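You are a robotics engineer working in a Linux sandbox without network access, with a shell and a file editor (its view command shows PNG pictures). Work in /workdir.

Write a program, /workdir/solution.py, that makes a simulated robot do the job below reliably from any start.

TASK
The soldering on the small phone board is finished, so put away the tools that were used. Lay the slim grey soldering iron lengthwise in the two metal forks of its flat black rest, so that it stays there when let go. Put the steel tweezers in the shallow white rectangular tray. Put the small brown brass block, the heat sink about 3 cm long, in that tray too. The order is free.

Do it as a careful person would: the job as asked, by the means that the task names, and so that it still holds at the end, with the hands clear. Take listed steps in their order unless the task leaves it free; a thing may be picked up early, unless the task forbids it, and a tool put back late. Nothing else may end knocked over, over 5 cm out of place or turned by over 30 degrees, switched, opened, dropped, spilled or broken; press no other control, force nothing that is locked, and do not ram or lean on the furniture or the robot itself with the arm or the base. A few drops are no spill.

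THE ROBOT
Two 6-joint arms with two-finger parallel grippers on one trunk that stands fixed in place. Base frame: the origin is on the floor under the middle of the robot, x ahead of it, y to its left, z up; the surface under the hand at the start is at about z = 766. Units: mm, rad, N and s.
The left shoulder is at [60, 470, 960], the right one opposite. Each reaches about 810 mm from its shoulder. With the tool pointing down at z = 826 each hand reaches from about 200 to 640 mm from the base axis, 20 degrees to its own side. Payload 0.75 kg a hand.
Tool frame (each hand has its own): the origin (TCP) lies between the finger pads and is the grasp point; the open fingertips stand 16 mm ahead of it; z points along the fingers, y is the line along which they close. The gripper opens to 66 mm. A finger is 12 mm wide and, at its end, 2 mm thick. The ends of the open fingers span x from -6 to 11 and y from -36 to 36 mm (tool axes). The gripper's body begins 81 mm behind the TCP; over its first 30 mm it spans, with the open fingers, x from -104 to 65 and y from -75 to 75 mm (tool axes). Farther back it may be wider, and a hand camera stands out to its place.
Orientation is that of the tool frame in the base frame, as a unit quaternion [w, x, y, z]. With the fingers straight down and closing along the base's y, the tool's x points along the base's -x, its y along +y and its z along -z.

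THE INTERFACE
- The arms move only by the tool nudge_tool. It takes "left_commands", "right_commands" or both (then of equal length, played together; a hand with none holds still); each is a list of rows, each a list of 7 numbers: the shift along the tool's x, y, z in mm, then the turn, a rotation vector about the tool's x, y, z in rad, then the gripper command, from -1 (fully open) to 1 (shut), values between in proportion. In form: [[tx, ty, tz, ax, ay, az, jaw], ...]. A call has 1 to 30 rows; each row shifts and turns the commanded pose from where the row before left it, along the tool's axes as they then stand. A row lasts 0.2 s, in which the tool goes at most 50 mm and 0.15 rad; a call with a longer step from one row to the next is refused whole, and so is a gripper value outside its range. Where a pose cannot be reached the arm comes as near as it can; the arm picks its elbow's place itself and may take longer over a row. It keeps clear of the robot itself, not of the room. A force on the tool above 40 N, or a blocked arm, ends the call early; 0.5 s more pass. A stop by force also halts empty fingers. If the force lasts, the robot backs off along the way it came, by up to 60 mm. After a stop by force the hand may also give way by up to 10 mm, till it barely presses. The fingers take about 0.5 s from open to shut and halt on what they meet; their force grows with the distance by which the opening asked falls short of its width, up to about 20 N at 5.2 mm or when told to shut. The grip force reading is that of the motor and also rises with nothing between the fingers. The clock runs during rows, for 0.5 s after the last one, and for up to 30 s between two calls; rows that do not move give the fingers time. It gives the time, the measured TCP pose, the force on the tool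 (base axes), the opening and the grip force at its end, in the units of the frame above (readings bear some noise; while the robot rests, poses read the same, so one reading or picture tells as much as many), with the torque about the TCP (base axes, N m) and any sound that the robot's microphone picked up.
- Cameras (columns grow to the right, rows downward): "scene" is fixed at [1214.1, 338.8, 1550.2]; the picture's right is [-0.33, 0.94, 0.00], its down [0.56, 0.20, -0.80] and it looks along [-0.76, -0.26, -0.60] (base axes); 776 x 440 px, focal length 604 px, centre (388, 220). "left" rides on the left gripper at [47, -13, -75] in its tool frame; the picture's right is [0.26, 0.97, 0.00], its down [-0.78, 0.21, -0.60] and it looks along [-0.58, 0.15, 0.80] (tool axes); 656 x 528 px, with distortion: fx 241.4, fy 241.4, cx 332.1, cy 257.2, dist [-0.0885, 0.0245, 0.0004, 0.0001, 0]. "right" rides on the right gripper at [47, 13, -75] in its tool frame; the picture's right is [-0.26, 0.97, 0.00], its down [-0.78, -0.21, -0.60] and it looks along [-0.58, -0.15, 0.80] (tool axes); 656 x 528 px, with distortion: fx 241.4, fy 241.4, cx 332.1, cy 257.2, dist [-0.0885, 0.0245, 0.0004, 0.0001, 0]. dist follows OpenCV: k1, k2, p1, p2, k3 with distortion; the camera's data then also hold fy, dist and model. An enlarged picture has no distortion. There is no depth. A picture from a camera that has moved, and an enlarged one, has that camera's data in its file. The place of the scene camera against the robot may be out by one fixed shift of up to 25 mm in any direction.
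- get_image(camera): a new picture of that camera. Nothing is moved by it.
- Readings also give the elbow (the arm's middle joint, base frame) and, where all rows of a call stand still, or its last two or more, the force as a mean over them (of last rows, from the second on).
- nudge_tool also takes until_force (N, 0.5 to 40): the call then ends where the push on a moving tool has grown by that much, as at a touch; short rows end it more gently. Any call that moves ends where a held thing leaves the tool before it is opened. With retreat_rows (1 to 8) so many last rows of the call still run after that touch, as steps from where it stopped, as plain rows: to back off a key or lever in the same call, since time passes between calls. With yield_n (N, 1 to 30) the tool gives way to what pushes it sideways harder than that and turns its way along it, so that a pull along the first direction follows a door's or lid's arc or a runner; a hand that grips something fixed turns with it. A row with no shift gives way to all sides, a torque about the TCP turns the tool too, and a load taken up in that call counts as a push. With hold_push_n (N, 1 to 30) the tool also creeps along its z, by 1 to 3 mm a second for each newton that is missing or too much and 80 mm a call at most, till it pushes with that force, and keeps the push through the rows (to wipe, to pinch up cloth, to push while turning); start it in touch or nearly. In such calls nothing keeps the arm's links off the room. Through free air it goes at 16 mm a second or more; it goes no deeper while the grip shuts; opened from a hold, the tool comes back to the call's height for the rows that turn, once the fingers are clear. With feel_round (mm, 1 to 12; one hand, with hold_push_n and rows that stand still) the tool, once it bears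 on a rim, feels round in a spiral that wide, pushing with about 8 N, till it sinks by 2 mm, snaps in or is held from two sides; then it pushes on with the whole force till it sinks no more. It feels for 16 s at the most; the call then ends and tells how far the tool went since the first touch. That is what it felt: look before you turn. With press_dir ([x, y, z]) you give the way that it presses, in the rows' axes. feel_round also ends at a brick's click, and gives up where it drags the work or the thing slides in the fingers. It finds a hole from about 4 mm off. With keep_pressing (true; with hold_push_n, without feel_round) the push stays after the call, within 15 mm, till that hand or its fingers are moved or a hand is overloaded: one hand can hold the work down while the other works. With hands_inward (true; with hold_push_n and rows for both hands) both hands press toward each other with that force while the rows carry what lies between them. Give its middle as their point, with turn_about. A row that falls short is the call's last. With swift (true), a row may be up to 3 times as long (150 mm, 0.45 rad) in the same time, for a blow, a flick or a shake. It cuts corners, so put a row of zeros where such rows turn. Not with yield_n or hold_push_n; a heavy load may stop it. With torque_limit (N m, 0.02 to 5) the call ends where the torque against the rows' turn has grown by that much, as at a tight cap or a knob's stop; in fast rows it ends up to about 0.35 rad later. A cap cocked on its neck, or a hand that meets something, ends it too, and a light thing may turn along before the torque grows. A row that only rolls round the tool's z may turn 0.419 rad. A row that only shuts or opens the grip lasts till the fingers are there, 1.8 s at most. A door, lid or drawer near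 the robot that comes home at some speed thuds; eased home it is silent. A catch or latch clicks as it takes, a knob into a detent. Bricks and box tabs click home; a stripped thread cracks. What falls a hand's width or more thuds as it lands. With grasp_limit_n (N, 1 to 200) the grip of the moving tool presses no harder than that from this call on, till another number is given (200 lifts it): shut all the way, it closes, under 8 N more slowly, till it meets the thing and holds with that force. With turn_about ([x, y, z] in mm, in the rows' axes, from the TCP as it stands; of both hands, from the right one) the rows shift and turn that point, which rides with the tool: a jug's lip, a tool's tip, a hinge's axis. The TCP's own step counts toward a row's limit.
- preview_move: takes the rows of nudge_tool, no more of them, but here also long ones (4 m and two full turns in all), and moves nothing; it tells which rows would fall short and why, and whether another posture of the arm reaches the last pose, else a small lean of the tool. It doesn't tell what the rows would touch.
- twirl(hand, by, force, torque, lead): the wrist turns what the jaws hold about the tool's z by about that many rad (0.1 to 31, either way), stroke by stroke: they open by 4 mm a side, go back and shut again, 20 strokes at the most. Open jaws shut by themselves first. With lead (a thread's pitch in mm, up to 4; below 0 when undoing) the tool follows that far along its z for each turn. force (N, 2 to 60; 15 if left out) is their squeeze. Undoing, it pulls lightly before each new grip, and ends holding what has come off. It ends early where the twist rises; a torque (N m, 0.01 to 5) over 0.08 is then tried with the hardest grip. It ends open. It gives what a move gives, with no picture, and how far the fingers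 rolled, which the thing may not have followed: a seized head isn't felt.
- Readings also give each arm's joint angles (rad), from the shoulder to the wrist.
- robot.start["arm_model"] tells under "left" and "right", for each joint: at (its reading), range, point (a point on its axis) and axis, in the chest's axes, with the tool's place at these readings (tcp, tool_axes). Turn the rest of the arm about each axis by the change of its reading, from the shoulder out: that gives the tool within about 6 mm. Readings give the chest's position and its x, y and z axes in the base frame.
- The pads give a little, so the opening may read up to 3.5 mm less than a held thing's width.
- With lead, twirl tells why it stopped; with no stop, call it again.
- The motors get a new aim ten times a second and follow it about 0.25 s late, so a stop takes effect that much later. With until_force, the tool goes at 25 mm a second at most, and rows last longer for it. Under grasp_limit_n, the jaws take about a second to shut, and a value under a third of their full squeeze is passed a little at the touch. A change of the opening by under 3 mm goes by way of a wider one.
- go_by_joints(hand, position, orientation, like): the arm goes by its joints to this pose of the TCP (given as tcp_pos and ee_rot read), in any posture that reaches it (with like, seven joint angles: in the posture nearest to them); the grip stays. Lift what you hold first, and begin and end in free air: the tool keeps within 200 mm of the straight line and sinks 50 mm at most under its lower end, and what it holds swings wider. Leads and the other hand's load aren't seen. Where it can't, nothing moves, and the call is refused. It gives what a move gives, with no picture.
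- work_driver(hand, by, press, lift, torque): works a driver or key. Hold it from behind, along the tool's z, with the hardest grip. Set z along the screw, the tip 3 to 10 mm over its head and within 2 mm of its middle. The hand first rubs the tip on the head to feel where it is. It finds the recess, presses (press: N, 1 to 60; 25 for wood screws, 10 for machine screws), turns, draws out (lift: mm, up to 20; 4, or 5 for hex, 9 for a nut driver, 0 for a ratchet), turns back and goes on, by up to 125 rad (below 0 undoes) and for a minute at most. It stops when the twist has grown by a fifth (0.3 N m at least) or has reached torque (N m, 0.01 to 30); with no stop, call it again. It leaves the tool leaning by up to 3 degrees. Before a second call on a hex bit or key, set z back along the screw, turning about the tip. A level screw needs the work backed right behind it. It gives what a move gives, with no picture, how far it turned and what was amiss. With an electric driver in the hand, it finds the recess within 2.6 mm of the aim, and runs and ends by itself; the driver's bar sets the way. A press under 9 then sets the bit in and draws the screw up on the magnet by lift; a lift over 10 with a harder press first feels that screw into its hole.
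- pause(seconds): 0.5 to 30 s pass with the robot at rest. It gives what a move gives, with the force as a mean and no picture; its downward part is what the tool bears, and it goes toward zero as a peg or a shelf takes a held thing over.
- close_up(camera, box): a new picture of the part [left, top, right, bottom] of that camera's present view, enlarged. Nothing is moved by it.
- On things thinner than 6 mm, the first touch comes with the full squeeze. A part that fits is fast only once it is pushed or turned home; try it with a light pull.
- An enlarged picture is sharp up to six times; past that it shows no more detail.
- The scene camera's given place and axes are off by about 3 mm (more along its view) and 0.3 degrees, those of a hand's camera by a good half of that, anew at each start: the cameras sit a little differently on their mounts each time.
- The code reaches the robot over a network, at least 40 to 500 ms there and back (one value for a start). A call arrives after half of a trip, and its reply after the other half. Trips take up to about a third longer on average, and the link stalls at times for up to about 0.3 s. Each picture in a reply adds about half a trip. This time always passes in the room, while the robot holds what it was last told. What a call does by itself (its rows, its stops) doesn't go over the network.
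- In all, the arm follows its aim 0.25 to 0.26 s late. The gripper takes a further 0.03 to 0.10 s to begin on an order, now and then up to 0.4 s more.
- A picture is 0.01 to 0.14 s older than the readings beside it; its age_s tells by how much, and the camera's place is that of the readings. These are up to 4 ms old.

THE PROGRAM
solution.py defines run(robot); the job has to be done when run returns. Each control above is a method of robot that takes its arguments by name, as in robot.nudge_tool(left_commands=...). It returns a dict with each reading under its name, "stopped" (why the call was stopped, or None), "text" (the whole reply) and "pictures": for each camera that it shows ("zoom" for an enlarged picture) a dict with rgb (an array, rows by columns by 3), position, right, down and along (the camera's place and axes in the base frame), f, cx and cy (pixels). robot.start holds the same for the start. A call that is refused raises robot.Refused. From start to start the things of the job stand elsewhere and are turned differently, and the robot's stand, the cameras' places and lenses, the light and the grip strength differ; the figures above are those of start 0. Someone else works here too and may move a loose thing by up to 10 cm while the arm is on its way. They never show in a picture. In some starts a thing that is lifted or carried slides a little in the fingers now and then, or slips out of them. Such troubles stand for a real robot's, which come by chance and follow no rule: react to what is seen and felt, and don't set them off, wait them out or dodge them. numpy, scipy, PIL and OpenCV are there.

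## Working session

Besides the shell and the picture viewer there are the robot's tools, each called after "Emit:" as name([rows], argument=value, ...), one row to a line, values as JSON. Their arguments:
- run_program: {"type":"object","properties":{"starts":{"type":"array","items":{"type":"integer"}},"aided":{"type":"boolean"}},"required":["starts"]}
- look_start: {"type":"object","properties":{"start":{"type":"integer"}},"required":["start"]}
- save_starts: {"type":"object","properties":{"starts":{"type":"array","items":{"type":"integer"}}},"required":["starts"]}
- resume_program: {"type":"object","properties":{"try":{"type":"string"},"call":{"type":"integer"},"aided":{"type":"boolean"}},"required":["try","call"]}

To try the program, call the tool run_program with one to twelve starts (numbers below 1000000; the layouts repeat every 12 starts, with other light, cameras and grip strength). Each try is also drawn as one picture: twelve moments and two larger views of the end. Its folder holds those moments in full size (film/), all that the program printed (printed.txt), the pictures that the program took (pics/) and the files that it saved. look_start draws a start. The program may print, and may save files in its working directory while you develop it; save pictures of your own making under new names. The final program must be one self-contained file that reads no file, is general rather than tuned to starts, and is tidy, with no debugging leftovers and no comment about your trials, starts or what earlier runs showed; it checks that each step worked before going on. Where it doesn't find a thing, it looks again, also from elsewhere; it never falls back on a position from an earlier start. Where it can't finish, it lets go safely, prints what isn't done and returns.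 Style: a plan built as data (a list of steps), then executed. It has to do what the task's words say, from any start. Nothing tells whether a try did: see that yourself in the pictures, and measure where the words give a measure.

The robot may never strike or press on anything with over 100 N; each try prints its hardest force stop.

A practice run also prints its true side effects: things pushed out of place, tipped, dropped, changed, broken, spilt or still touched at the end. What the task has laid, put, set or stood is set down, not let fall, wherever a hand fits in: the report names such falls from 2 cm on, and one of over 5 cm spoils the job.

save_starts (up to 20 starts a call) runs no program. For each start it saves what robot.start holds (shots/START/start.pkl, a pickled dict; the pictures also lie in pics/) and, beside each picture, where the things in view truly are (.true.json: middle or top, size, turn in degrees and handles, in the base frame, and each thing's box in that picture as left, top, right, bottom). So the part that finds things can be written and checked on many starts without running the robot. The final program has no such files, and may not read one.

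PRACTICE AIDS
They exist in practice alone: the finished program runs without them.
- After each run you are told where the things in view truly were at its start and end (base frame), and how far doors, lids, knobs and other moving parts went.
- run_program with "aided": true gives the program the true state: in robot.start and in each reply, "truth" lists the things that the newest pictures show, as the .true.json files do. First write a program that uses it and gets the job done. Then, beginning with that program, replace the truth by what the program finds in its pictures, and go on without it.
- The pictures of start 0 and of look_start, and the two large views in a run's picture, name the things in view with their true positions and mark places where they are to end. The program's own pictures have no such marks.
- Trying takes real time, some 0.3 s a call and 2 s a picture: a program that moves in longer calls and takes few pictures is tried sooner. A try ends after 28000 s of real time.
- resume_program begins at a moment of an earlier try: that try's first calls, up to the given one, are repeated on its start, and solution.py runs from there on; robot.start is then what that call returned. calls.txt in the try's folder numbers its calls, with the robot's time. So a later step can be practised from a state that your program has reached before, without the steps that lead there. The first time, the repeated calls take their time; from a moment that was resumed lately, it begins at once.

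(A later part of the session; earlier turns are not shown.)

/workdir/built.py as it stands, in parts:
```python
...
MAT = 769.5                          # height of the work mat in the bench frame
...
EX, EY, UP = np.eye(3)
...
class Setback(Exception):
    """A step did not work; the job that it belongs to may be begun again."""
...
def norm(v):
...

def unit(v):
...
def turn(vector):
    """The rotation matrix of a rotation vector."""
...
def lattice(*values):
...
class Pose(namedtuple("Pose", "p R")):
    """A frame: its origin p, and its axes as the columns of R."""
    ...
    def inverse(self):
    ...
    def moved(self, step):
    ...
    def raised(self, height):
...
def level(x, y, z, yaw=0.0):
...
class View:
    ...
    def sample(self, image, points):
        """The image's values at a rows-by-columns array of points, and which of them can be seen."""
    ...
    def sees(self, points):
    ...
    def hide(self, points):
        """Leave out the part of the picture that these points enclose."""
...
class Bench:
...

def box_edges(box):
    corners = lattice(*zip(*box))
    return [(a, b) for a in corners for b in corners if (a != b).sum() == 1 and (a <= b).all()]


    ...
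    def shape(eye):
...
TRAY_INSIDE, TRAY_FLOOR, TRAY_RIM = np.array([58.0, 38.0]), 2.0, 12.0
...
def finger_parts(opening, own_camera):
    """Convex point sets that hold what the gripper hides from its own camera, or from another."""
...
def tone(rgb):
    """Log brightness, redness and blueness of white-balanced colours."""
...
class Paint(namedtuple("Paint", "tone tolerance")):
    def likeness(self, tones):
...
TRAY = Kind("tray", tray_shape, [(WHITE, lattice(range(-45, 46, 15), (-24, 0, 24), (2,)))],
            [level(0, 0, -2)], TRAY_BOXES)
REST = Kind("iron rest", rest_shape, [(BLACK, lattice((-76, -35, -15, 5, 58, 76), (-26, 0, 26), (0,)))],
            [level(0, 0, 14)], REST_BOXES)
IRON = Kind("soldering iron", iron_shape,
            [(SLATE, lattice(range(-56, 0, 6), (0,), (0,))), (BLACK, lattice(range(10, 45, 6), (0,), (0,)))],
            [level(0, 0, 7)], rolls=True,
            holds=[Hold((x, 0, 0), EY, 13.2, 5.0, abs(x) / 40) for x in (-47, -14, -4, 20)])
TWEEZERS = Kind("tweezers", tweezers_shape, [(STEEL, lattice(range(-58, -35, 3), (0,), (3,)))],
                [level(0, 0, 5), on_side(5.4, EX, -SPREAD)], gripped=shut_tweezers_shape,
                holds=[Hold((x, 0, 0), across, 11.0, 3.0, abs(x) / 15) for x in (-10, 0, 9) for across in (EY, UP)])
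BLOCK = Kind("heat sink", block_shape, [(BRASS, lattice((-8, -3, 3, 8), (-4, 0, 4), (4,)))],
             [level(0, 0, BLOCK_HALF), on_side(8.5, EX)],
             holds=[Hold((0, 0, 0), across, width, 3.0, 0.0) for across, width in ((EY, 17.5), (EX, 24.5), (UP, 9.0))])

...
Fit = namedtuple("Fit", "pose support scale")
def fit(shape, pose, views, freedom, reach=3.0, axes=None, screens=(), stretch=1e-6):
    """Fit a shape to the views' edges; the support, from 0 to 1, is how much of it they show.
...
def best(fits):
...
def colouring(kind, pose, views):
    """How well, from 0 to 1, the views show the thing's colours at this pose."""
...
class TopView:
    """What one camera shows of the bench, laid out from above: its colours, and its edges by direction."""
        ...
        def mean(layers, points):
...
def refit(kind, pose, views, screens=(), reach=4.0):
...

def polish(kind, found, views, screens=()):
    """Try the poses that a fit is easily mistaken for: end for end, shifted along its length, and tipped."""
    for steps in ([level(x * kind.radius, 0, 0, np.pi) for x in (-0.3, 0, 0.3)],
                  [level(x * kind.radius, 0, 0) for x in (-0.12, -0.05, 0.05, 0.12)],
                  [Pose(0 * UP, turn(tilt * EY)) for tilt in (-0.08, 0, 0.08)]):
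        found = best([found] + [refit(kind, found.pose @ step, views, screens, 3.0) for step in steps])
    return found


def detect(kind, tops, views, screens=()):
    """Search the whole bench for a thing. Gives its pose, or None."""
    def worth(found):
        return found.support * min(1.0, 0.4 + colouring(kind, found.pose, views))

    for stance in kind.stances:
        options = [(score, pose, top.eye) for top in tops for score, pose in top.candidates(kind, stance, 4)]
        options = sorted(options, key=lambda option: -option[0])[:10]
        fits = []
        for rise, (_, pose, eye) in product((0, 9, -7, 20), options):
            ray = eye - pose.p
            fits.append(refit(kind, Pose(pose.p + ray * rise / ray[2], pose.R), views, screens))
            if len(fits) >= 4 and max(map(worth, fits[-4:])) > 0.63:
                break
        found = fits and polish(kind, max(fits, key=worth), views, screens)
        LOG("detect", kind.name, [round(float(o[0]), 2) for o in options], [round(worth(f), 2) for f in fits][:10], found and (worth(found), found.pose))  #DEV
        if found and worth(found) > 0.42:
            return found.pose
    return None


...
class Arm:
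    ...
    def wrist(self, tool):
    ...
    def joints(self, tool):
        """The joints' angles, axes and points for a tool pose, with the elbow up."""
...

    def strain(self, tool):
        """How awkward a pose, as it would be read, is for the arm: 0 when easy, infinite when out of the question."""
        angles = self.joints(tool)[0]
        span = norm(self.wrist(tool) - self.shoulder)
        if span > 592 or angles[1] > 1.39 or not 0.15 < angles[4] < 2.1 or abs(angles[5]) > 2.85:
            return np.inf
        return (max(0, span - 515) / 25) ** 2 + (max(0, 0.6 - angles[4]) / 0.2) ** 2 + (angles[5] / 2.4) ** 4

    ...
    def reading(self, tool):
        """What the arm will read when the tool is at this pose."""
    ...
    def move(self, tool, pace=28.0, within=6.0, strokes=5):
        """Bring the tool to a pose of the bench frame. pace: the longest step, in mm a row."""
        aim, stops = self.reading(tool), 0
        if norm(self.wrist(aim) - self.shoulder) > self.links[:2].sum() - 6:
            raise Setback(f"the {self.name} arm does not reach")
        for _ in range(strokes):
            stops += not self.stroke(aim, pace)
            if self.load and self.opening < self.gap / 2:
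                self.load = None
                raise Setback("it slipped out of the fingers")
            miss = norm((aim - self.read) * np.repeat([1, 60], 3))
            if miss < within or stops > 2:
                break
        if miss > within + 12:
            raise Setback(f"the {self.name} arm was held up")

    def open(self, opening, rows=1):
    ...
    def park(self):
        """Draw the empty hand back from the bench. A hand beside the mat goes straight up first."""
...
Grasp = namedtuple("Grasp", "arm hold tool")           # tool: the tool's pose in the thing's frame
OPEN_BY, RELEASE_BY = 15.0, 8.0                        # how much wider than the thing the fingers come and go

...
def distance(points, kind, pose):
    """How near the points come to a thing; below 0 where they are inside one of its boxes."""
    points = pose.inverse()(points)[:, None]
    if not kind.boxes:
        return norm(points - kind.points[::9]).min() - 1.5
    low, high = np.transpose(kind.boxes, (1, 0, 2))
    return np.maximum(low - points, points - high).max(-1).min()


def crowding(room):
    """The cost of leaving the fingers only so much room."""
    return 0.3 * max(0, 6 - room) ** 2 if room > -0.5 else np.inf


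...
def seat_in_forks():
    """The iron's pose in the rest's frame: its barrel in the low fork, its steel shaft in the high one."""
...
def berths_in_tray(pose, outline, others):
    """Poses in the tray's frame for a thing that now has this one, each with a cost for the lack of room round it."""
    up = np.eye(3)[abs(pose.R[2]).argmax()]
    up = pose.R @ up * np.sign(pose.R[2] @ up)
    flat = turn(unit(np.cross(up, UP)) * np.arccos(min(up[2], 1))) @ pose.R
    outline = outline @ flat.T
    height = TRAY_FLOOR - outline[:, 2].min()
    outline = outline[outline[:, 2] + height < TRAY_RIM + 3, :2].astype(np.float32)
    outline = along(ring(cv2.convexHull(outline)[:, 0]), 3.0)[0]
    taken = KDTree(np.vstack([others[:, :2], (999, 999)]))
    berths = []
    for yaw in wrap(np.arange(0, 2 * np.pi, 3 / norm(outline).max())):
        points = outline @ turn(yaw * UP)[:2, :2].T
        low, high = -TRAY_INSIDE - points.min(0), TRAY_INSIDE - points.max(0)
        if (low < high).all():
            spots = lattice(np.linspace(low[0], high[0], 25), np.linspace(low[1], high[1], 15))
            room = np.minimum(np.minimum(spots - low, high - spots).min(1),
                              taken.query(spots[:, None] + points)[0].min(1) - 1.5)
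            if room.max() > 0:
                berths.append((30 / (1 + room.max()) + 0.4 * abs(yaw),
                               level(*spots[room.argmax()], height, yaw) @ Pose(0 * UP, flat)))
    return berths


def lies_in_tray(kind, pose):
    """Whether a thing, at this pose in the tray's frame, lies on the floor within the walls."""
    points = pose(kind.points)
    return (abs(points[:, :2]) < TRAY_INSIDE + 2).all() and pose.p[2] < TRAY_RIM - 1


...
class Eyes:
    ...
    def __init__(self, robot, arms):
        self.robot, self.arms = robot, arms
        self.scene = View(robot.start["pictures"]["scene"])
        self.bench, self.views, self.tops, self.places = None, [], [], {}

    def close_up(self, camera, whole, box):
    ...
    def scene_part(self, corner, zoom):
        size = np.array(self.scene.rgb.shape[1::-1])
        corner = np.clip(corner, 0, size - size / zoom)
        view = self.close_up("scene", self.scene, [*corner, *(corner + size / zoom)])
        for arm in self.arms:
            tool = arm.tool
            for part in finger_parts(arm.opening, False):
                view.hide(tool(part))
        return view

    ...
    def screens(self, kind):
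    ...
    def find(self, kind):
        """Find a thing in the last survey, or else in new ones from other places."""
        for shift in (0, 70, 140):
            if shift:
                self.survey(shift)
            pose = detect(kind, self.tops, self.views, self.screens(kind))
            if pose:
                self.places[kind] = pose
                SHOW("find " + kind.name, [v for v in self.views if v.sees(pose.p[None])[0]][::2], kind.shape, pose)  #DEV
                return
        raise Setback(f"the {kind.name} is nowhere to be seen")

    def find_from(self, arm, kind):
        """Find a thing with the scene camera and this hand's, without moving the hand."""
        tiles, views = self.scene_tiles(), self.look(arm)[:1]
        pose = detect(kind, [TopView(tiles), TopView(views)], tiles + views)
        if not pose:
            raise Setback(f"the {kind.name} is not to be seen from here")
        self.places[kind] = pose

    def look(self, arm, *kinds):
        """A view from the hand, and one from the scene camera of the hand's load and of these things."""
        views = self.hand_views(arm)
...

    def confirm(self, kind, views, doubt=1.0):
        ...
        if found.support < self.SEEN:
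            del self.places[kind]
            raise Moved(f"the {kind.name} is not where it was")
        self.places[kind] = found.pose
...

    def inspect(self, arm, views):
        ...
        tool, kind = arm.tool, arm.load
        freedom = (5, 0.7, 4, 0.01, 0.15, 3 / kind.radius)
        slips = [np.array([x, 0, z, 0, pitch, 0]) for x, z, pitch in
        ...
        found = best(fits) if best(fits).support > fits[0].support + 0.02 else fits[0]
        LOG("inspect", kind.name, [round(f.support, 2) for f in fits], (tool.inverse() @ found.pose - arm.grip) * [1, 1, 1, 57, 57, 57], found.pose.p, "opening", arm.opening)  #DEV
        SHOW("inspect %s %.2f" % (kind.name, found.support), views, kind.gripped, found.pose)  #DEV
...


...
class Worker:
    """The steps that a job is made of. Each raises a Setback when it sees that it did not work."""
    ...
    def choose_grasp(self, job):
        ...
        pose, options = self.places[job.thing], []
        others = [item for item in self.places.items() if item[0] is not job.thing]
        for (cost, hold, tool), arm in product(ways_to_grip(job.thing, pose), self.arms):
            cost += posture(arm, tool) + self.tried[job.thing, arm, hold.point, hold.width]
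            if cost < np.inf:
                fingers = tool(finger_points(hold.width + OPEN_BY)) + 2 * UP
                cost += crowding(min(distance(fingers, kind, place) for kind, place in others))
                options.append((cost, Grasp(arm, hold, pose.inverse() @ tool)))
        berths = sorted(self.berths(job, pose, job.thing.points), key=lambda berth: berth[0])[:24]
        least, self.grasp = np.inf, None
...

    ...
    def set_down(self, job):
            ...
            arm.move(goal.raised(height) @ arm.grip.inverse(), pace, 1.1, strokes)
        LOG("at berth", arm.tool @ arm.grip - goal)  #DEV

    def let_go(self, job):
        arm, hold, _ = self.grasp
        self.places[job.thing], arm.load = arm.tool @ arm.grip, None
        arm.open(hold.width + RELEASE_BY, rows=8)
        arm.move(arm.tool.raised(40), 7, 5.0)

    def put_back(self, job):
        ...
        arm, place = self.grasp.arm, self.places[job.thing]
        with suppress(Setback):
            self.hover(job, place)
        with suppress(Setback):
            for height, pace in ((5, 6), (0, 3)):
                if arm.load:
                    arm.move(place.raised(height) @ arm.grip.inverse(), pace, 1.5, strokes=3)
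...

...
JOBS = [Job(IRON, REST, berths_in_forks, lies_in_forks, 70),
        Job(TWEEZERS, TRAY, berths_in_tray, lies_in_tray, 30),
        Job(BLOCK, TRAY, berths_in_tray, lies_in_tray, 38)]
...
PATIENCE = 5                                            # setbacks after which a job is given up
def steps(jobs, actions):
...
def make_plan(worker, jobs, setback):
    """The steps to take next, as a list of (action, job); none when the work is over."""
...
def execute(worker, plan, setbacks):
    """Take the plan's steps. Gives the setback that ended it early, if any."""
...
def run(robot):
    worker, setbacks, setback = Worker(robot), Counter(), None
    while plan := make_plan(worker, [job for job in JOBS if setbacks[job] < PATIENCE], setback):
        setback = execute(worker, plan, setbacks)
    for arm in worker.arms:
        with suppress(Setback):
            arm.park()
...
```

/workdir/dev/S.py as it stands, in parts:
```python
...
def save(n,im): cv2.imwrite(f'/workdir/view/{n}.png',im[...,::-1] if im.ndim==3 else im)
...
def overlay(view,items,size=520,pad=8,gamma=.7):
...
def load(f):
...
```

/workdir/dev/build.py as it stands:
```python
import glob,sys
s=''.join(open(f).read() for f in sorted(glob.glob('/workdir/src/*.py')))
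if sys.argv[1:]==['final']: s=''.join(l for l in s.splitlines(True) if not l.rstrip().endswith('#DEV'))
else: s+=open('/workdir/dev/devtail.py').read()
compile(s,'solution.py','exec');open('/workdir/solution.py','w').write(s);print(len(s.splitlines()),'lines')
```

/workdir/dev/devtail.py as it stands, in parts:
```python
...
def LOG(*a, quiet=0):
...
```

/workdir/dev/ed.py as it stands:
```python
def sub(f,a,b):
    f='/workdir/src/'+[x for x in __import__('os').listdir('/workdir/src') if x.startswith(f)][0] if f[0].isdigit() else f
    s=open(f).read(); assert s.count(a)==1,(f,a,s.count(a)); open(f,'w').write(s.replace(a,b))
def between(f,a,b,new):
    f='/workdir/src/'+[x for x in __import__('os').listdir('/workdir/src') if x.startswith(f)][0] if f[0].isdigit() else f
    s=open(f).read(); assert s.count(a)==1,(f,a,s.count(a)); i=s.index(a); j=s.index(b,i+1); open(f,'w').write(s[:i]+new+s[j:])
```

View /workdir/view/a.png

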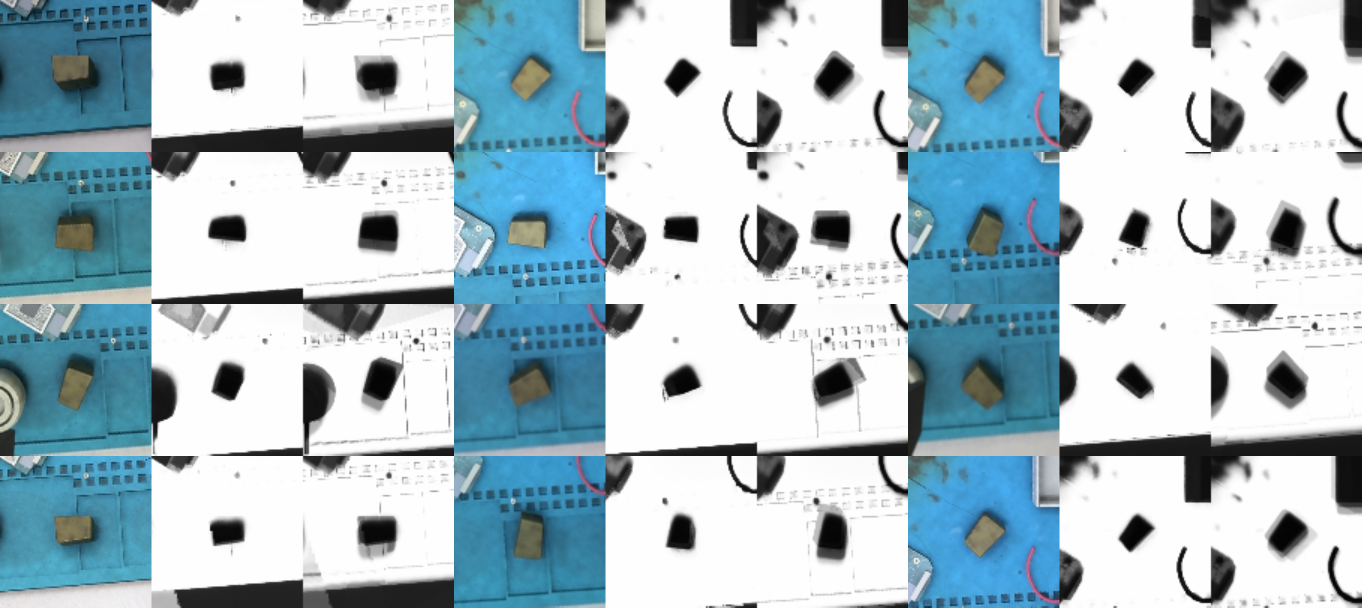

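```bash
cd /workdir/dev && cp -r ../src src_v2 && cat > e40.py <<'E'
from ed import *
# ---- arm
sub('50','''        aim, stops = self.reading(tool), 0
        if norm(self.wrist(aim) - self.shoulder) > self.links[:2].sum() - 6:
            raise Setback(f"the {self.name} arm does not reach")
''','''        aim, stops = self.reading(tool), 0
        span = self.wrist(aim) - self.shoulder
        excess = max(0, norm(span) - self.links[:2].sum() + 8)
        if excess > 25:
            raise Setback(f"the {self.name} arm does not reach")
        aim = Pose(aim.p - unit(span) * excess, aim.R)
''')
sub('50','''    def strain(self, tool):''','''    def parts(self):
        """Convex point sets that hold the gripper and the forearm."""
        tool, cube = self.tool, lattice(*[(-32, 32)] * 3)
        forearm = np.vstack([joint + cube for joint in self.joints(tool)[2][2:4]])
        return [tool(part) for part in finger_parts(self.opening, False)] + [forearm]

    def strain(self, tool):''')
sub('60','''        for arm in self.arms:
            tool = arm.tool
            for part in finger_parts(arm.opening, False):
                view.hide(tool(part))
        return view''','''        for arm in self.arms:
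            for part in arm.parts():
                view.hide(part)
        return view''')
# ---- shapes
sub('30','''across, 11.0, 3.0, abs(x) / 15)''','''across, 11.0, 2.0, abs(x) / 15)''')
sub('30','''across, width, 3.0, 0.0)''','''across, width, 2.0, 0.0)''')
sub('30','''def box_edges(box):''','''def gaps(points, boxes):
    """How far each point is from the nearest box; below 0 inside it."""
    low, high = np.transpose(boxes, (1, 0, 2))
    return np.maximum(low - points[:, None], points[:, None] - high).max(-1).min(-1)


def box_edges(box):''')
between('55','''    points = pose.inverse()(points)[:, None]''','''def crowding''','''    points = pose.inverse()(points)
    return gaps(points, kind.boxes).min() if kind.boxes else norm(points[:, None] - kind.points[::9]).min() - 1.5


''')
sub('55','OPEN_BY, RELEASE_BY = 15.0, 8.0 ','OPEN_BY, RELEASE_BY = 13.0, 8.0 ')
sub('55','''< TRAY_INSIDE + 2).all()''','''< TRAY_INSIDE + 3.5).all()''')
# ---- find
between('40','''def detect(kind''','''    for stance in kind.stances:''','''def detect(kind, tops, views, screens=(), near=None):
    """Search the whole bench for a thing, favouring the place where it was last seen. Gives its pose, or None."""
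    def nearness(pose):
        return 1.0 if near is None else np.interp(norm(pose.p - near), (120, 400), (1.0, 0.75))

    def worth(found):
        points = found.pose(kind.points)
        borrowed = sum((gaps(place.inverse()(points), other.boxes[1:]) < 3).mean() for other, place in screens)
        return (found.support * min(1.0, 0.4 + colouring(kind, found.pose, views)) * min(1.0, 1.1 - borrowed / 2)
                * nearness(found.pose))

''')
sub('40','''        options = sorted(options, key=lambda option: -option[0])[:10]
        fits = []
        for rise, (_, pose, eye) in product((0, 9, -7, 20), options):
            ray = eye - pose.p
            fits.append(refit(kind, Pose(pose.p + ray * rise / ray[2], pose.R), views, screens))
            if len(fits) >= 4 and max(map(worth, fits[-4:])) > 0.63:
                break
''','''        options = sorted(options, key=lambda option: -option[0] * nearness(option[1]))[:10]
        fits = []
        for rise in (0, 9, -7, 20):
            fits += [refit(kind, Pose(pose.p + (eye - pose.p) * rise / (eye - pose.p)[2], pose.R), views, screens)
                     for _, pose, eye in options]
            if max(map(worth, fits), default=0) > 0.63:
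                break
''')
# ---- work
sub('60','''        self.bench, self.views, self.tops, self.places = None, [], [], {}
''','''        self.bench, self.views, self.tops = None, [], []
        self.places, self.lost = {}, {}                 # the things' poses, and where missing ones were last seen
''')
sub('60','''self.views, self.screens(kind))
            if pose:''','''self.views, self.screens(kind), self.lost.get(kind))
            if pose:''')
sub('60','''TopView(views)], tiles + views)''','''TopView(views)], tiles + views, near=self.lost.get(kind))''')
sub('60','''            del self.places[kind]
''','''            self.lost[kind] = self.places.pop(kind).p
''')
between('60','''        freedom = (5, 0.7, 4, 0.01''','''        LOG("inspect"''','''        freedom = np.array([5, 0.7, 4, 0.01, 0.15, 3 / kind.radius])
        slips = ((0, 0, 0, 0.25), (0, 0, 0, 1), (-6, 0, 0, 1), (6, 0, 0, 1), (0, 4, 0, 1), (0, 0, -0.15, 1),
                 (0, 0, 0.15, 1))
        fits = [fit(kind.gripped, tool @ arm.grip.moved(np.array([x, 0, z, 0, pitch, 0])), views, freedom * share,
                    2.5, tool.R, self.screens(kind)) for x, z, pitch, share in slips]
        found = best(fits) if best(fits).support > fits[0].support + 0.04 else fits[0]
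''')
sub('60','''    def look(self, arm, *kinds):''','''    def clutter(self, kind):
        """Points near a thing where the survey shows neither it nor bare ground; none if the ground is motley."""
        pose, side = self.places[kind], np.arange(-40.0, 41)
        grid = (pose.p * (1, 1, 0) + lattice(side, side, (MAT + 1,))).reshape(len(side), -1, 3)
        bare = np.zeros(grid.shape[:2])
        for view in self.views:
            rgb, seen = view.sample(view.rgb, grid)
            if seen.mean() > 0.5:
                tones = tone(rgb / view.white)
                bare += seen * (Paint(np.median(tones[seen], 0), (1.2, 0.45, 0.25)).likeness(tones) - 0.35)
        apart = (abs(pose.inverse()(grid)) > abs(kind.points).max(0) + 3).any(-1)
        return grid[(bare < 0) & apart & ((bare < 0).mean() < 0.35)]

    def look(self, arm, *kinds):''')
sub('60','''        others = [item for item in self.places.items() if item[0] is not job.thing]
''','''        others = [item for item in self.places.items() if item[0] is not job.thing]
        clutter = footprints(self.eyes.clutter(job.thing))
''')
sub('60','''for kind, place in others))
''','''for kind, place in others))
                cost += 0.4 * crowding(clutter.query(fingers[fingers[:, 2] < MAT + 14, :2])[0].min(initial=99))
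''')
sub('55','''    taken = KDTree(np.vstack([others[:, :2], (999, 999)]))
''','''    taken = footprints(others)
''')
sub('55','''def crowding(room):''','''def footprints(points):
    """A search tree of where these points are, as seen from above."""
    return KDTree(np.vstack([points[:, :2], (9999, 9999)]))


def crowding(room):''')
sub('60','''        LOG("at berth", arm.tool @ arm.grip - goal)  #DEV
''','''        LOG("at berth", arm.tool @ arm.grip - goal)  #DEV
        if norm((arm.tool @ arm.grip).p - goal.p) > 5:
            raise Setback(f"it does not go down into the {job.home.name}")
''')
between('60','''        self.places[job.thing], arm.load = arm.tool @ arm.grip, None''','''        arm.move(arm.tool.raised(40), 7''','''        place = arm.tool @ arm.grip
        arm.open(hold.width + RELEASE_BY, rows=8)
        LOG("opened", arm.opening, hold.width + RELEASE_BY)  #DEV
        if arm.opening < hold.width + RELEASE_BY - 3:
            arm.open(0, rows=4)
            raise Setback("the fingers have no room to open")
        self.places[job.thing], arm.load = place, None
''')
between('60','''    while plan := make_plan''','''    for arm in worker.arms:
        with suppress''','''    for _ in range(2 * PATIENCE * len(JOBS)):
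        plan = make_plan(worker, [job for job in JOBS if setbacks[job] < PATIENCE], setback)
        if not plan:
            break
        setback = execute(worker, plan, setbacks)
    execute(worker, steps(filter(worker.holds, JOBS), [Worker.put_back]), setbacks)
''')
sub('60','''        with suppress(Setback):
            arm.park()
    for job in JOBS:''','''        with suppress(Setback):
            if arm.load:
                arm.open(arm.gap + RELEASE_BY, rows=8)
            arm.park()
    for job in JOBS:''')
E
python3 e40.py && cd .. && python3 dev/build.py && ls runs/007_start*/survey* && grep -n "opened\|closed" runs/007_start5/log.txt | head; grep -h "opening" runs/007_start5/calls.txt | head -3; head -5 runs/007_start5/calls.txt
```

```text
1468 lines
runs/007_start11/survey023.pkl
runs/007_start3/survey022.pkl
runs/007_start3/survey099.pkl
runs/007_start3/survey168.pkl
runs/007_start3/survey235.pkl
runs/007_start5/survey023.pkl
runs/007_start5/survey140.pkl
runs/007_start5/survey215.pkl
runs/007_start6/survey023.pkl
runs/007_start6/survey146.pkl
runs/007_start6/survey218.pkl
54:39 92s closed 12.
129:85 184s closed 1.4
237:162 323s closed 15.6
1 2.5 s nudge_tool
2 6.2 s nudge_tool
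3 9.3 s nudge_tool
4 9.5 s close_up
5 9.9 s close_up
```

```bash
cd /workdir && cat > dev/t27.py <<'E'
import S
from S import *
def tops_of(views,n): return [TopView(views[:n])]+[TopView(views[i:i+2]) for i in range(n,len(views),2)]
L=S.LOG
for f in sys.argv[1:]:
    x=load(f); views,n=x[:2]; tops=tops_of(views,n); P={}
    print(f)
    for kind in (REST,IRON,TRAY,TWEEZERS,BLOCK):
        S.LOG=L if kind in (IRON,TWEEZERS,BLOCK) else (lambda *a,**k:None)
        t=time.time()
        p=detect(kind,tops,views,[(k,q) for k,q in P.items() if k.boxes])
        if p: P[kind]=p
        else: print('MISSING',kind.name)
        if p and len(x)>2:
            e=p-Pose(*x[2][kind.name])
            if norm(e[:3])>2 or abs(e[5])>.1: print('DIFF',kind.name,e)
E
export OMP_NUM_THREADS=1
(python3 dev/t27.py runs/007_start5/survey140.pkl runs/007_start5/survey215.pkl  > /tmp/a.txt &  python3 dev/t27.py runs/007_start6/survey146.pkl runs/007_start6/survey218.pkl > /tmp/b.txt; wait); cat /tmp/a.txt /tmp/b.txt
```

```text
runs/007_start5/survey140.pkl
detect soldering iron (0.66 0.6 0.58 0.51 0.5 0.39 0.37 0.34 0.34 0.33) (0.28 0.37 0.23 0.21 0.29 0.22 0.19 0.13 0.19 0.19) (0.673 [421.6  -49.01 806.86]@-28.2,[4. 0.])
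detect tweezers (0.74 0.69 0.67 0.67 0.67 0.66 0.66 0.65 0.65 0.64) (0.69 0.25 0.49 0.37 0.38 0.51 0.52 0.24 0.31 0.32) (0.696 [454.79 220.62 775.48]@-117.6,[1.5  1.33])
detect heat sink (0.96 0.93 0.89 0.76 0.49 0.49 0.48 0.46 0.46 0.44) (0.77 0.77 0.77 0.77 0.33 0.31 0.33 0.38 0.21 0.35) (0.772 [483.11 111.87 773.67]@-38.3,[-0.65  3.31])
runs/007_start5/survey215.pkl
detect soldering iron (0.64 0.6 0.55 0.51 0.49 0.4 0.4 0.36 0.35 0.34) (0.26 0.36 0.26 0.22 0.28 0.21 0.16 0.19 0.16 0.19) (0.667 [421.36 -49.15 806.68]@-28.1,[3.91 0.06])
detect tweezers (0.71 0.7 0.68 0.66 0.66 0.65 0.65 0.65 0.65 0.64) (0.7 0.24 0.39 0.7 0.27 0.36 0.31 0.53 0.5 0.59) (0.705 [458.82 220.87 775.2 ]@-119.5,[1.52 1.37])
detect heat sink (0.93 0.82 0.49 0.47 0.45 0.45 0.44 0.44 0.44 0.43) (0.77 0.77 0.34 0.32 0.3 0.23 0.36 0.27 0.22 0.77) (0.769 [441.73 249.42 774.17]@-21.2,[-1.61 -0.51])
runs/007_start6/survey146.pkl
detect soldering iron (0.7 0.62 0.61 0.58 0.57 0.54 0.54 0.48 0.47 0.44) (0.3 0.32 0.31 0.28 0.47 0.15 0.15 0.15 0.19 0.14) (0.593 [476.3  -56.1  795.72]@-26.4,[-2.18 -0.03])
detect tweezers (0.91 0.74 0.73 0.72 0.71 0.7 0.68 0.68 0.68 0.67) (0.42 0.29 0.27 0.64 0.41 0.36 0.36 0.31 0.49 0.29) (0.683 [510.82 214.28 774.36]@-117.9,[ 2.54 -5.17])
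detect heat sink (0.93 0.9 0.81 0.61 0.56 0.56 0.54 0.53 0.52 0.51) (0.66 0.56 0.66 0.26 0.16 0.1 0.31 0.23 0.15 0.35) (0.658 [616.57 136.8  774.09]@-176.9,[-0.3  -3.18])
runs/007_start6/survey218.pkl
detect soldering iron (0.7 0.64 0.58 0.56 0.55 0.51 0.47 0.44 0.39 0.36) (0.3 0.32 0.29 0.46 0.15 0.15 0.14 0.19 0.23 0.23) (0.578 [475.47 -57.49 793.56]@-27.5,[-3.58 -0.08])
detect tweezers (0.87 0.71 0.71 0.69 0.69 0.68 0.68 0.68 0.67 0.65) (0.41 0.41 0.58 0.32 0.4 0.47 0.36 0.57 0.36 0.34) (0.7 [509.34 215.81 774.19]@-117.7,[1.52 1.1 ])
detect heat sink (0.94 0.82 0.74 0.65 0.55 0.53 0.52 0.52 0.49 0.48) (0.66 0.65 0.64 0.26 0.12 0.1 0.2 0.21 0.22 0.22) (0.659 [494.37 245.64 773.19]@-170.1,[-2.2  -0.94])
```

```bash
cd /workdir && grep -n "confirm soldering\|TRUTH soldering" runs/007_start6/log.txt | tail -5; cat > dev/t28.py <<'E'
import S
from S import *
def tops_of(views,n): return [TopView(views[:n])]+[TopView(views[i:i+2]) for i in range(n,len(views),2)]
views,n=load('runs/007_start6/survey146.pkl'); tops=tops_of(views,n)
r=detect(REST,tops,views); sc=[(REST,r)]
f=refit(IRON,r@seat_in_forks(),views,sc); LOG(f.pose,f.support)
f2=polish(IRON,f,views,sc); LOG(f2.pose,f2.support)
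p=detect(IRON,tops,views,sc)
g=Fit(p,0,1)
for i in range(3):
    g=polish(IRON,g,views,sc); LOG(g.pose,g.support)
vs=[v for v in views if v.sees(p.p[None])[0]]
print([v.pose.p for v in vs])
save('a',grid([overlay(v,[(iron_shape,p,1),(iron_shape,f2.pose,1)],400) for v in vs],4))
E
python3 dev/t28.py
```

```text
110:69 136s confirm soldering iron 0.8 [-0.43  1.67  0.11 -0.77 -0.21  6.85] [479.55 -49.   806.22]
211:146 264s confirm soldering iron 0.77 [ 0.22  0.05  0.26 -0.15 -0.32  0.26] [479.76 -48.95 806.48]
308:197 358s confirm soldering iron 0.83 [-0.49 -0.9  -1.46 -0.09 -0.18  0.19] [479.27 -49.85 805.02]
327:218 382s confirm soldering iron 0.77 [ 0.49  0.91  1.48  0.06  0.12 -0.15] [479.75 -48.94 806.5 ]
408:263 466s confirm soldering iron 0.83 [-0.46 -0.88 -1.42 -0.09 -0.17  0.19] [479.29 -49.82 805.08]
detect iron rest (0.52 0.5 0.46 0.46 0.43 0.43 0.42 0.4 0.4 0.4) (0.51 0.61 0.21 0.42 0.38 0.39 0.61 0.24 0.45 0.24) (0.609 [508.59 -62.97 785.86]@-27.4,[5.19 3.97])
[479.76 -48.95 806.48]@-20.6,[5.66 3.32] 0.766
[479.77 -48.94 806.49]@-20.6,[5.67 3.32] 0.766
detect soldering iron (0.7 0.62 0.61 0.58 0.57 0.54 0.54 0.48 0.47 0.44) (0.3 0.32 0.31 0.28 0.47 0.15 0.15 0.15 0.19 0.14) (0.593 [476.3  -56.1  795.72]@-26.4,[-2.18 -0.03])
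[463.62 -51.96 792.96]@152.5,[2.64 0.07] 0.427
[475.12 -57.92 792.85]@-28.2,[-4.52 -0.1 ] 0.607
[475.12 -57.92 792.85]@-28.2,[-4.52 -0.1 ] 0.607
[array([ 661.85,  449.32, 1510.81]), array([ 661.85,  449.32, 1510.81]), array([ 661.85,  449.32, 1510.81]), array([ 661.85,  449.32, 1510.81]), array([ 315.09,  -57.57, 1020.86]), array([ 315.09,  -57.57, 1020.86]), array([376.82, -57.05, 997.65]), array([376.82, -57.05, 997.65])]
```

View /workdir/view/a.png

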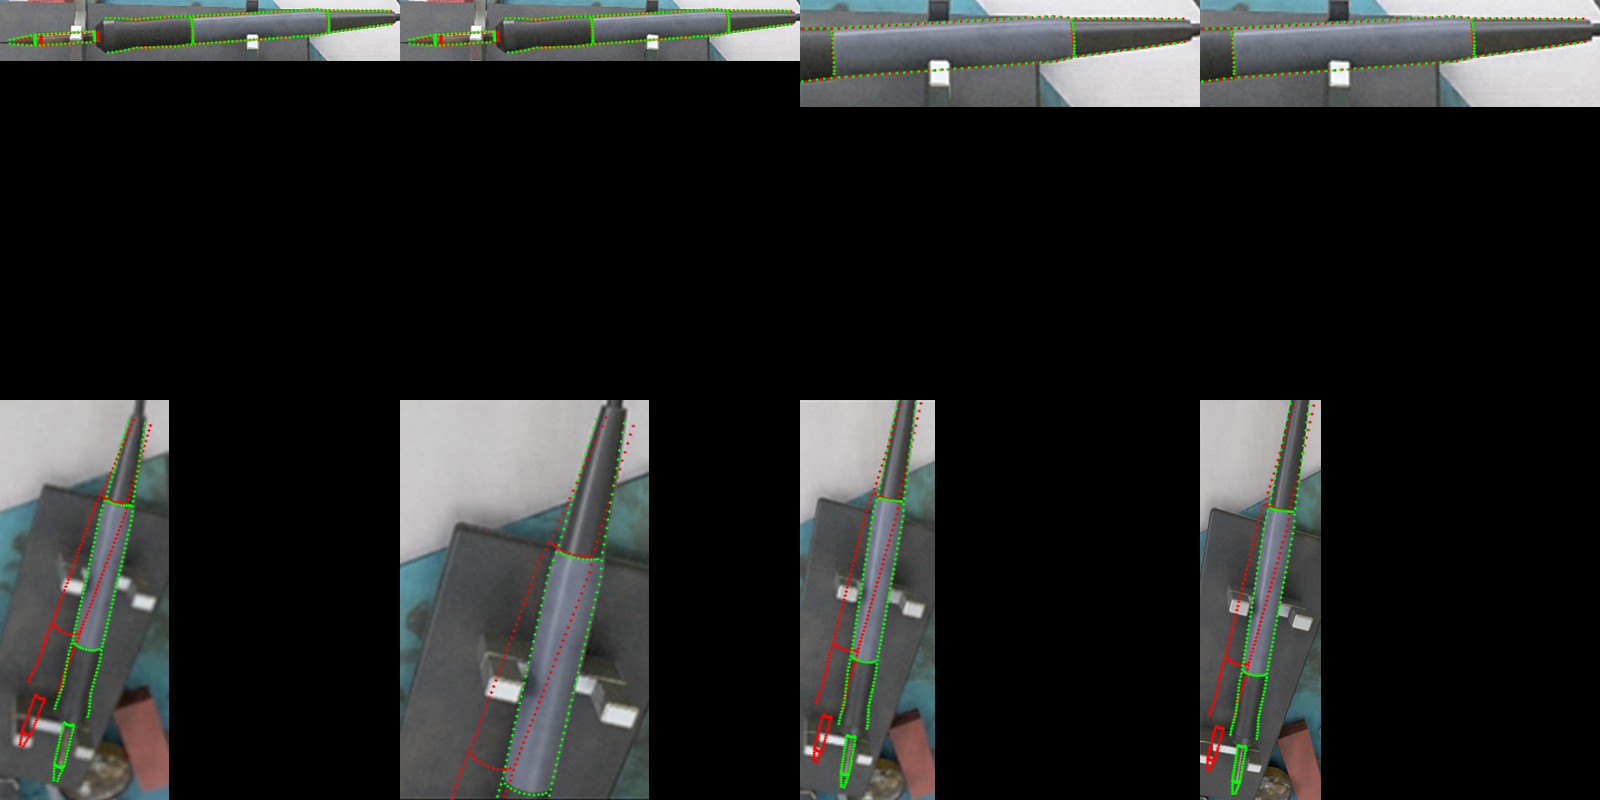

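```bash
cd /workdir/dev && cat > e41.py <<'E'
from ed import *
between('40','''def polish(''','''def detect(''','''def drawn(kind, pose, eye, lengths):
    """The pose that looks the same from the eye, with the thing's two ends nearer to it by so much."""
    ends = pose(np.outer((-kind.radius, kind.radius), EX))
    ends += unit(eye - ends) * np.reshape(lengths, (-1, 1))
    return Pose(ends.mean(0), turn(np.cross(pose.R[:, 0], unit(ends[1] - ends[0]))) @ pose.R)


def polish(kind, found, views, screens=()):
    """Try the poses that a fit is easily mistaken for: end for end, shifted lengthwise, and at other depths."""
    def better(poses):
        return best([found] + [refit(kind, pose, views, screens, 3.0) for pose in poses])

    found = better(found.pose @ level(x * kind.radius, 0, 0, np.pi) for x in (-0.3, 0, 0.3))
    found = better(found.pose @ level(x * kind.radius, 0, 0) for x in (-0.12, -0.05, 0.05, 0.12))
    eyes = sorted((view.pose.p for view in views), key=lambda eye: norm(eye - found.pose.p))
    for eye, share in product((eyes[-1], eyes[0]), (0.22, 0.1)):
        found = better(drawn(kind, found.pose, eye, lengths * share * kind.radius)
                       for lengths in lattice((-1, 0, 1), (-1, 0, 1)))
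    return found


''')
sub('40','''np.interp(norm(pose.p - near), ''','''np.interp(norm(pose.p - near.p), ''')
sub('40','''        fits = []
        for rise in (0, 9, -7, 20):
            fits += [refit(kind, Pose(pose.p + (eye - pose.p) * rise / (eye - pose.p)[2], pose.R), views, screens)
                     for _, pose, eye in options]
''','''        fits = [refit(kind, near, views, screens, 6.0)] if near else []
        for length in (0, 10, -8, 23, 36):
            fits += [refit(kind, drawn(kind, pose, eye, length), views, screens) for _, pose, eye in options]
''')
sub('60','''self.places.pop(kind).p
''','''self.places.pop(kind)
''')
E
python3 e41.py; cd ..; export OMP_NUM_THREADS=1
time (python3 dev/t27.py runs/007_start6/survey146.pkl dev/sv/{3,5,20,21,22,23}.pkl > /tmp/a.txt &  python3 dev/t27.py runs/007_start6/survey218.pkl dev/sv/{24,25,26,27,28,29}.pkl > /tmp/b.txt; wait); cat /tmp/a.txt /tmp/b.txt | sed -e 's/detect \([a-z ]*\) ([^)]*)/\1/' | cut -c1-160
```

```text
runs/007_start6/survey146.pkl
soldering iron (0.3 0.32 0.31 0.28 0.47 0.15 0.15 0.15 0.19 0.14) (0.766 [479.77 -48.92 806.52]@-20.6,[5.7  0.08])
tweezers (0.42 0.29 0.27 0.64 0.41 0.36 0.36 0.31 0.49 0.29) (0.694 [509.85 211.64 774.56]@-118.0,[1.36 0.33])
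heat sink (0.66 0.56 0.66 0.26 0.16 0.1 0.31 0.23 0.15 0.35) (0.66 [616.53 136.58 774.14]@-177.1,[-0.24 -1.3 ])
dev/sv/3.pkl
soldering iron (0.71 0.42 0.45 0.41 0.7 0.17 0.4 0.28 0.28 0.22) (0.709 [349.23 -97.03 776.04]@66.8,[3.77 0.01])
tweezers (0.69 0.26 0.3 0.35 0.43 0.51 0.27 0.38 0.7 0.42) (0.723 [388.7   89.16 774.37]@-97.8,[-0.52  2.86])
heat sink (0.64 0.64 0.35 0.36 0.16 0.3 0.34 0.18 0.27 0.14) (0.647 [592.31  47.76 773.36]@95.9,[-0.21 -2.28])
dev/sv/5.pkl
soldering iron (0.74 0.74 0.47 0.49 0.74 0.37 0.31 0.22 0.24 0.28) (0.74 [354.39 -39.94 776.36]@65.1,[3.71 0.06])
DIFF tray [ 0.   -0.    0.   -0.01 -0.1  -3.14]
tweezers (0.71 0.19 0.72 0.55 0.53 0.38 0.29 0.58 0.49 0.55) (0.725 [396.68 144.62 774.43]@-98.0,[-0.62  1.67])
heat sink (0.7 0.7 0.7 0.7 0.35 0.26 0.34 0.25 0.29 0.33) (0.701 [510.07 123.2  773.77]@-40.0,[-0.04  3.15])
dev/sv/20.pkl
soldering iron (0.77 0.77 0.77 0.47 0.43 0.41 0.44 0.28 0.41 0.27) (0.771 [407.71 -51.62 775.95]@66.8,[ 3.41 -0.04])
tweezers (0.31 0.3 0.31 0.31 0.62 0.28 0.3 0.31 0.28 0.34) (0.721 [447.07 133.1  774.33]@-97.5,[-0.37  0.6 ])
heat sink (0.69 0.69 0.2 0.69 0.24 0.29 0.16 0.16 0.21 0.14) (0.694 [559.37 106.7  773.95]@-39.0,[0.32 2.5 ])
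dev/sv/21.pkl
soldering iron (0.74 0.74 0.49 0.52 0.74 0.23 0.31 0.14 0.32 0.24) (0.742 [353.29 -38.79 775.64]@65.0,[ 3.39 -0.03])
tweezers (0.75 0.18 0.75 0.53 0.32 0.5 0.52 0.47 0.42 0.39) (0.752 [397.65 144.54 774.13]@-97.4,[-0.37 -0.03])
heat sink (0.66 0.66 0.54 0.42 0.44 0.33 0.38 0.27 0.23 0.25) (0.66 [593.22 106.47 774.64]@-92.0,[0.46 0.14])
dev/sv/22.pkl
soldering iron (0.76 0.76 0.39 0.48 0.38 0.34 0.39 0.24 0.27 0.18) (0.76 [362.43 -89.23 775.99]@67.0,[3.81 0.  ])
tweezers (0.4 0.33 0.51 0.41 0.45 0.43 0.8 0.32 0.36 0.81) (0.817 [402.89  96.09 774.37]@-97.5,[-0.22  1.78])
heat sink (0.63 0.21 0.28 0.63 0.24 0.37 0.25 0.21 0.12 0.23) (0.631 [535.41  64.12 773.92]@-92.5,[-0.48 -2.05])
dev/sv/23.pkl
soldering iron (0.76 0.75 0.75 0.35 0.48 0.45 0.34 0.5 0.44 0.12) (0.756 [396.68   3.91 776.19]@64.8,[ 3.67 -0.03])
tweezers (0.34 0.31 0.4 0.34 0.34 0.73 0.44 0.29 0.31 0.33) (0.759 [441.49 187.21 774.66]@-97.3,[-0.04  2.03])
heat sink (0.67 0.67 0.67 0.25 0.17 0.2 0.12 0.11 0.24 0.27) (0.679 [584.36 166.82 773.93]@158.6,[ 1.28 -2.87])
runs/007_start6/survey218.pkl
soldering iron (0.3 0.32 0.29 0.46 0.15 0.15 0.14 0.19 0.23 0.23) (0.77 [479.76 -48.92 806.52]@-20.6,[5.74 0.09])
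tweezers (0.41 0.41 0.58 0.32 0.4 0.47 0.36 0.57 0.36 0.34) (0.698 [509.63 216.15 774.19]@-117.7,[1.03 2.37])
heat sink (0.66 0.65 0.64 0.26 0.12 0.1 0.2 0.21 0.22 0.22) (0.685 [494.3  245.55 773.65]@-170.1,[-0.65  8.44])
dev/sv/24.pkl
soldering iron (0.66 0.66 0.48 0.66 0.52 0.44 0.4 0.26 0.38 0.34) (0.756 [350.81 -18.5  775.72]@65.3,[3.47 0.02])
DIFF tray [ 0.07 -0.11  0.16  0.01  0.11  3.14]
tweezers (0.74 0.57 0.74 0.56 0.44 0.3 0.45 0.28 0.4 0.61) (0.743 [395.06 165.65 774.18]@-97.8,[-0.61  2.23])
heat sink (0.72 0.72 0.72 0.39 0.37 0.24 0.28 0.47 0.17 0.16) (0.721 [586.5  105.77 774.1 ]@-20.4,[-1.28 -0.33])
dev/sv/25.pkl
soldering iron (0.77 0.77 0.51 0.77 0.52 0.42 0.31 0.26 0.25 0.3) (0.773 [358.51 -19.6  775.93]@65.1,[ 3.78 -0.04])
DIFF tray [ 0.01 -0.01  0.01 -0.01  0.1   3.14]
tweezers (0.68 0.2 0.68 0.36 0.34 0.4 0.36 0.35 0.34 0.5) (0.697 [401.7  164.37 774.35]@-97.6,[-0.56  1.34])
heat sink (0.68 0.69 0.69 0.32 0.27 0.39 0.27 0.41 0.24 0.42) (0.687 [593.81 133.48 774.21]@-64.0,[-0.1   1.55])
dev/sv/26.pkl
soldering iron (0.72 0.72 0.38 0.72 0.5 0.48 0.43 0.22 0.33 0.27) (0.718 [351.01 -34.97 775.9 ]@64.9,[3.62 0.07])
tweezers (0.68 0.37 0.31 0.68 0.35 0.67 0.4 0.52 0.4 0.57) (0.691 [395.26 149.96 774.38]@-97.5,[-0.09  3.26])
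heat sink (0.68 0.68 0.68 0.2 0.33 0.25 0.39 0.3 0.27 0.2) (0.681 [596.28  96.1  774.41]@47.0,[0.99 1.44])
dev/sv/27.pkl
soldering iron (0.72 0.73 0.45 0.49 0.73 0.25 0.39 0.31 0.32 0.32) (0.728 [354.66 -88.84 775.82]@66.9,[3.56 0.05])
tweezers (0.77 0.4 0.49 0.49 0.72 0.23 0.26 0.28 0.49 0.49) (0.775 [393.92  96.19 774.3 ]@-97.4,[-0.16  0.81])
heat sink (0.64 0.64 0.17 0.34 0.16 0.2 0.27 0.29 0.24 0.16) (0.641 [596.67  55.71 774.25]@95.1,[1.76 0.72])
dev/sv/28.pkl
soldering iron (0.7 0.7 0.51 0.4 0.45 0.7 0.25 0.22 0.23 0.3) (0.705 [349.28 -51.42 775.86]@65.0,[3.85 0.02])
tweezers (0.33 0.21 0.32 0.33 0.4 0.75 0.43 0.43 0.33 0.38) (0.762 [393.08 132.48 774.11]@-97.3,[-0.12  1.45])
heat sink (0.7 0.7 0.56 0.24 0.4 0.4 0.14 0.22 0.24 0.15) (0.706 [579.09 109.05 774.59]@172.5,[-1.64 -5.5 ])
dev/sv/29.pkl
soldering iron (0.75 0.75 0.75 0.43 0.38 0.42 0.36 0.38 0.41 0.32) (0.748 [356.49 -40.03 775.96]@65.3,[ 4.33 -0.05])
tweezers (0.44 0.5 0.8 0.46 0.72 0.38 0.47 0.24 0.49 0.4) (0.821 [398.55 143.53 773.8 ]@-97.7,[-0.43  0.22])
heat sink (0.71 0.71 0.71 0.18 0.34 0.38 0.29 0.29 0.32 0.71) (0.713 [512.05 123.11 774.54]@-40.1,[-0.36  1.02])
real	8m10.503s
user	15m59.934s
sys	0m0.828s
```

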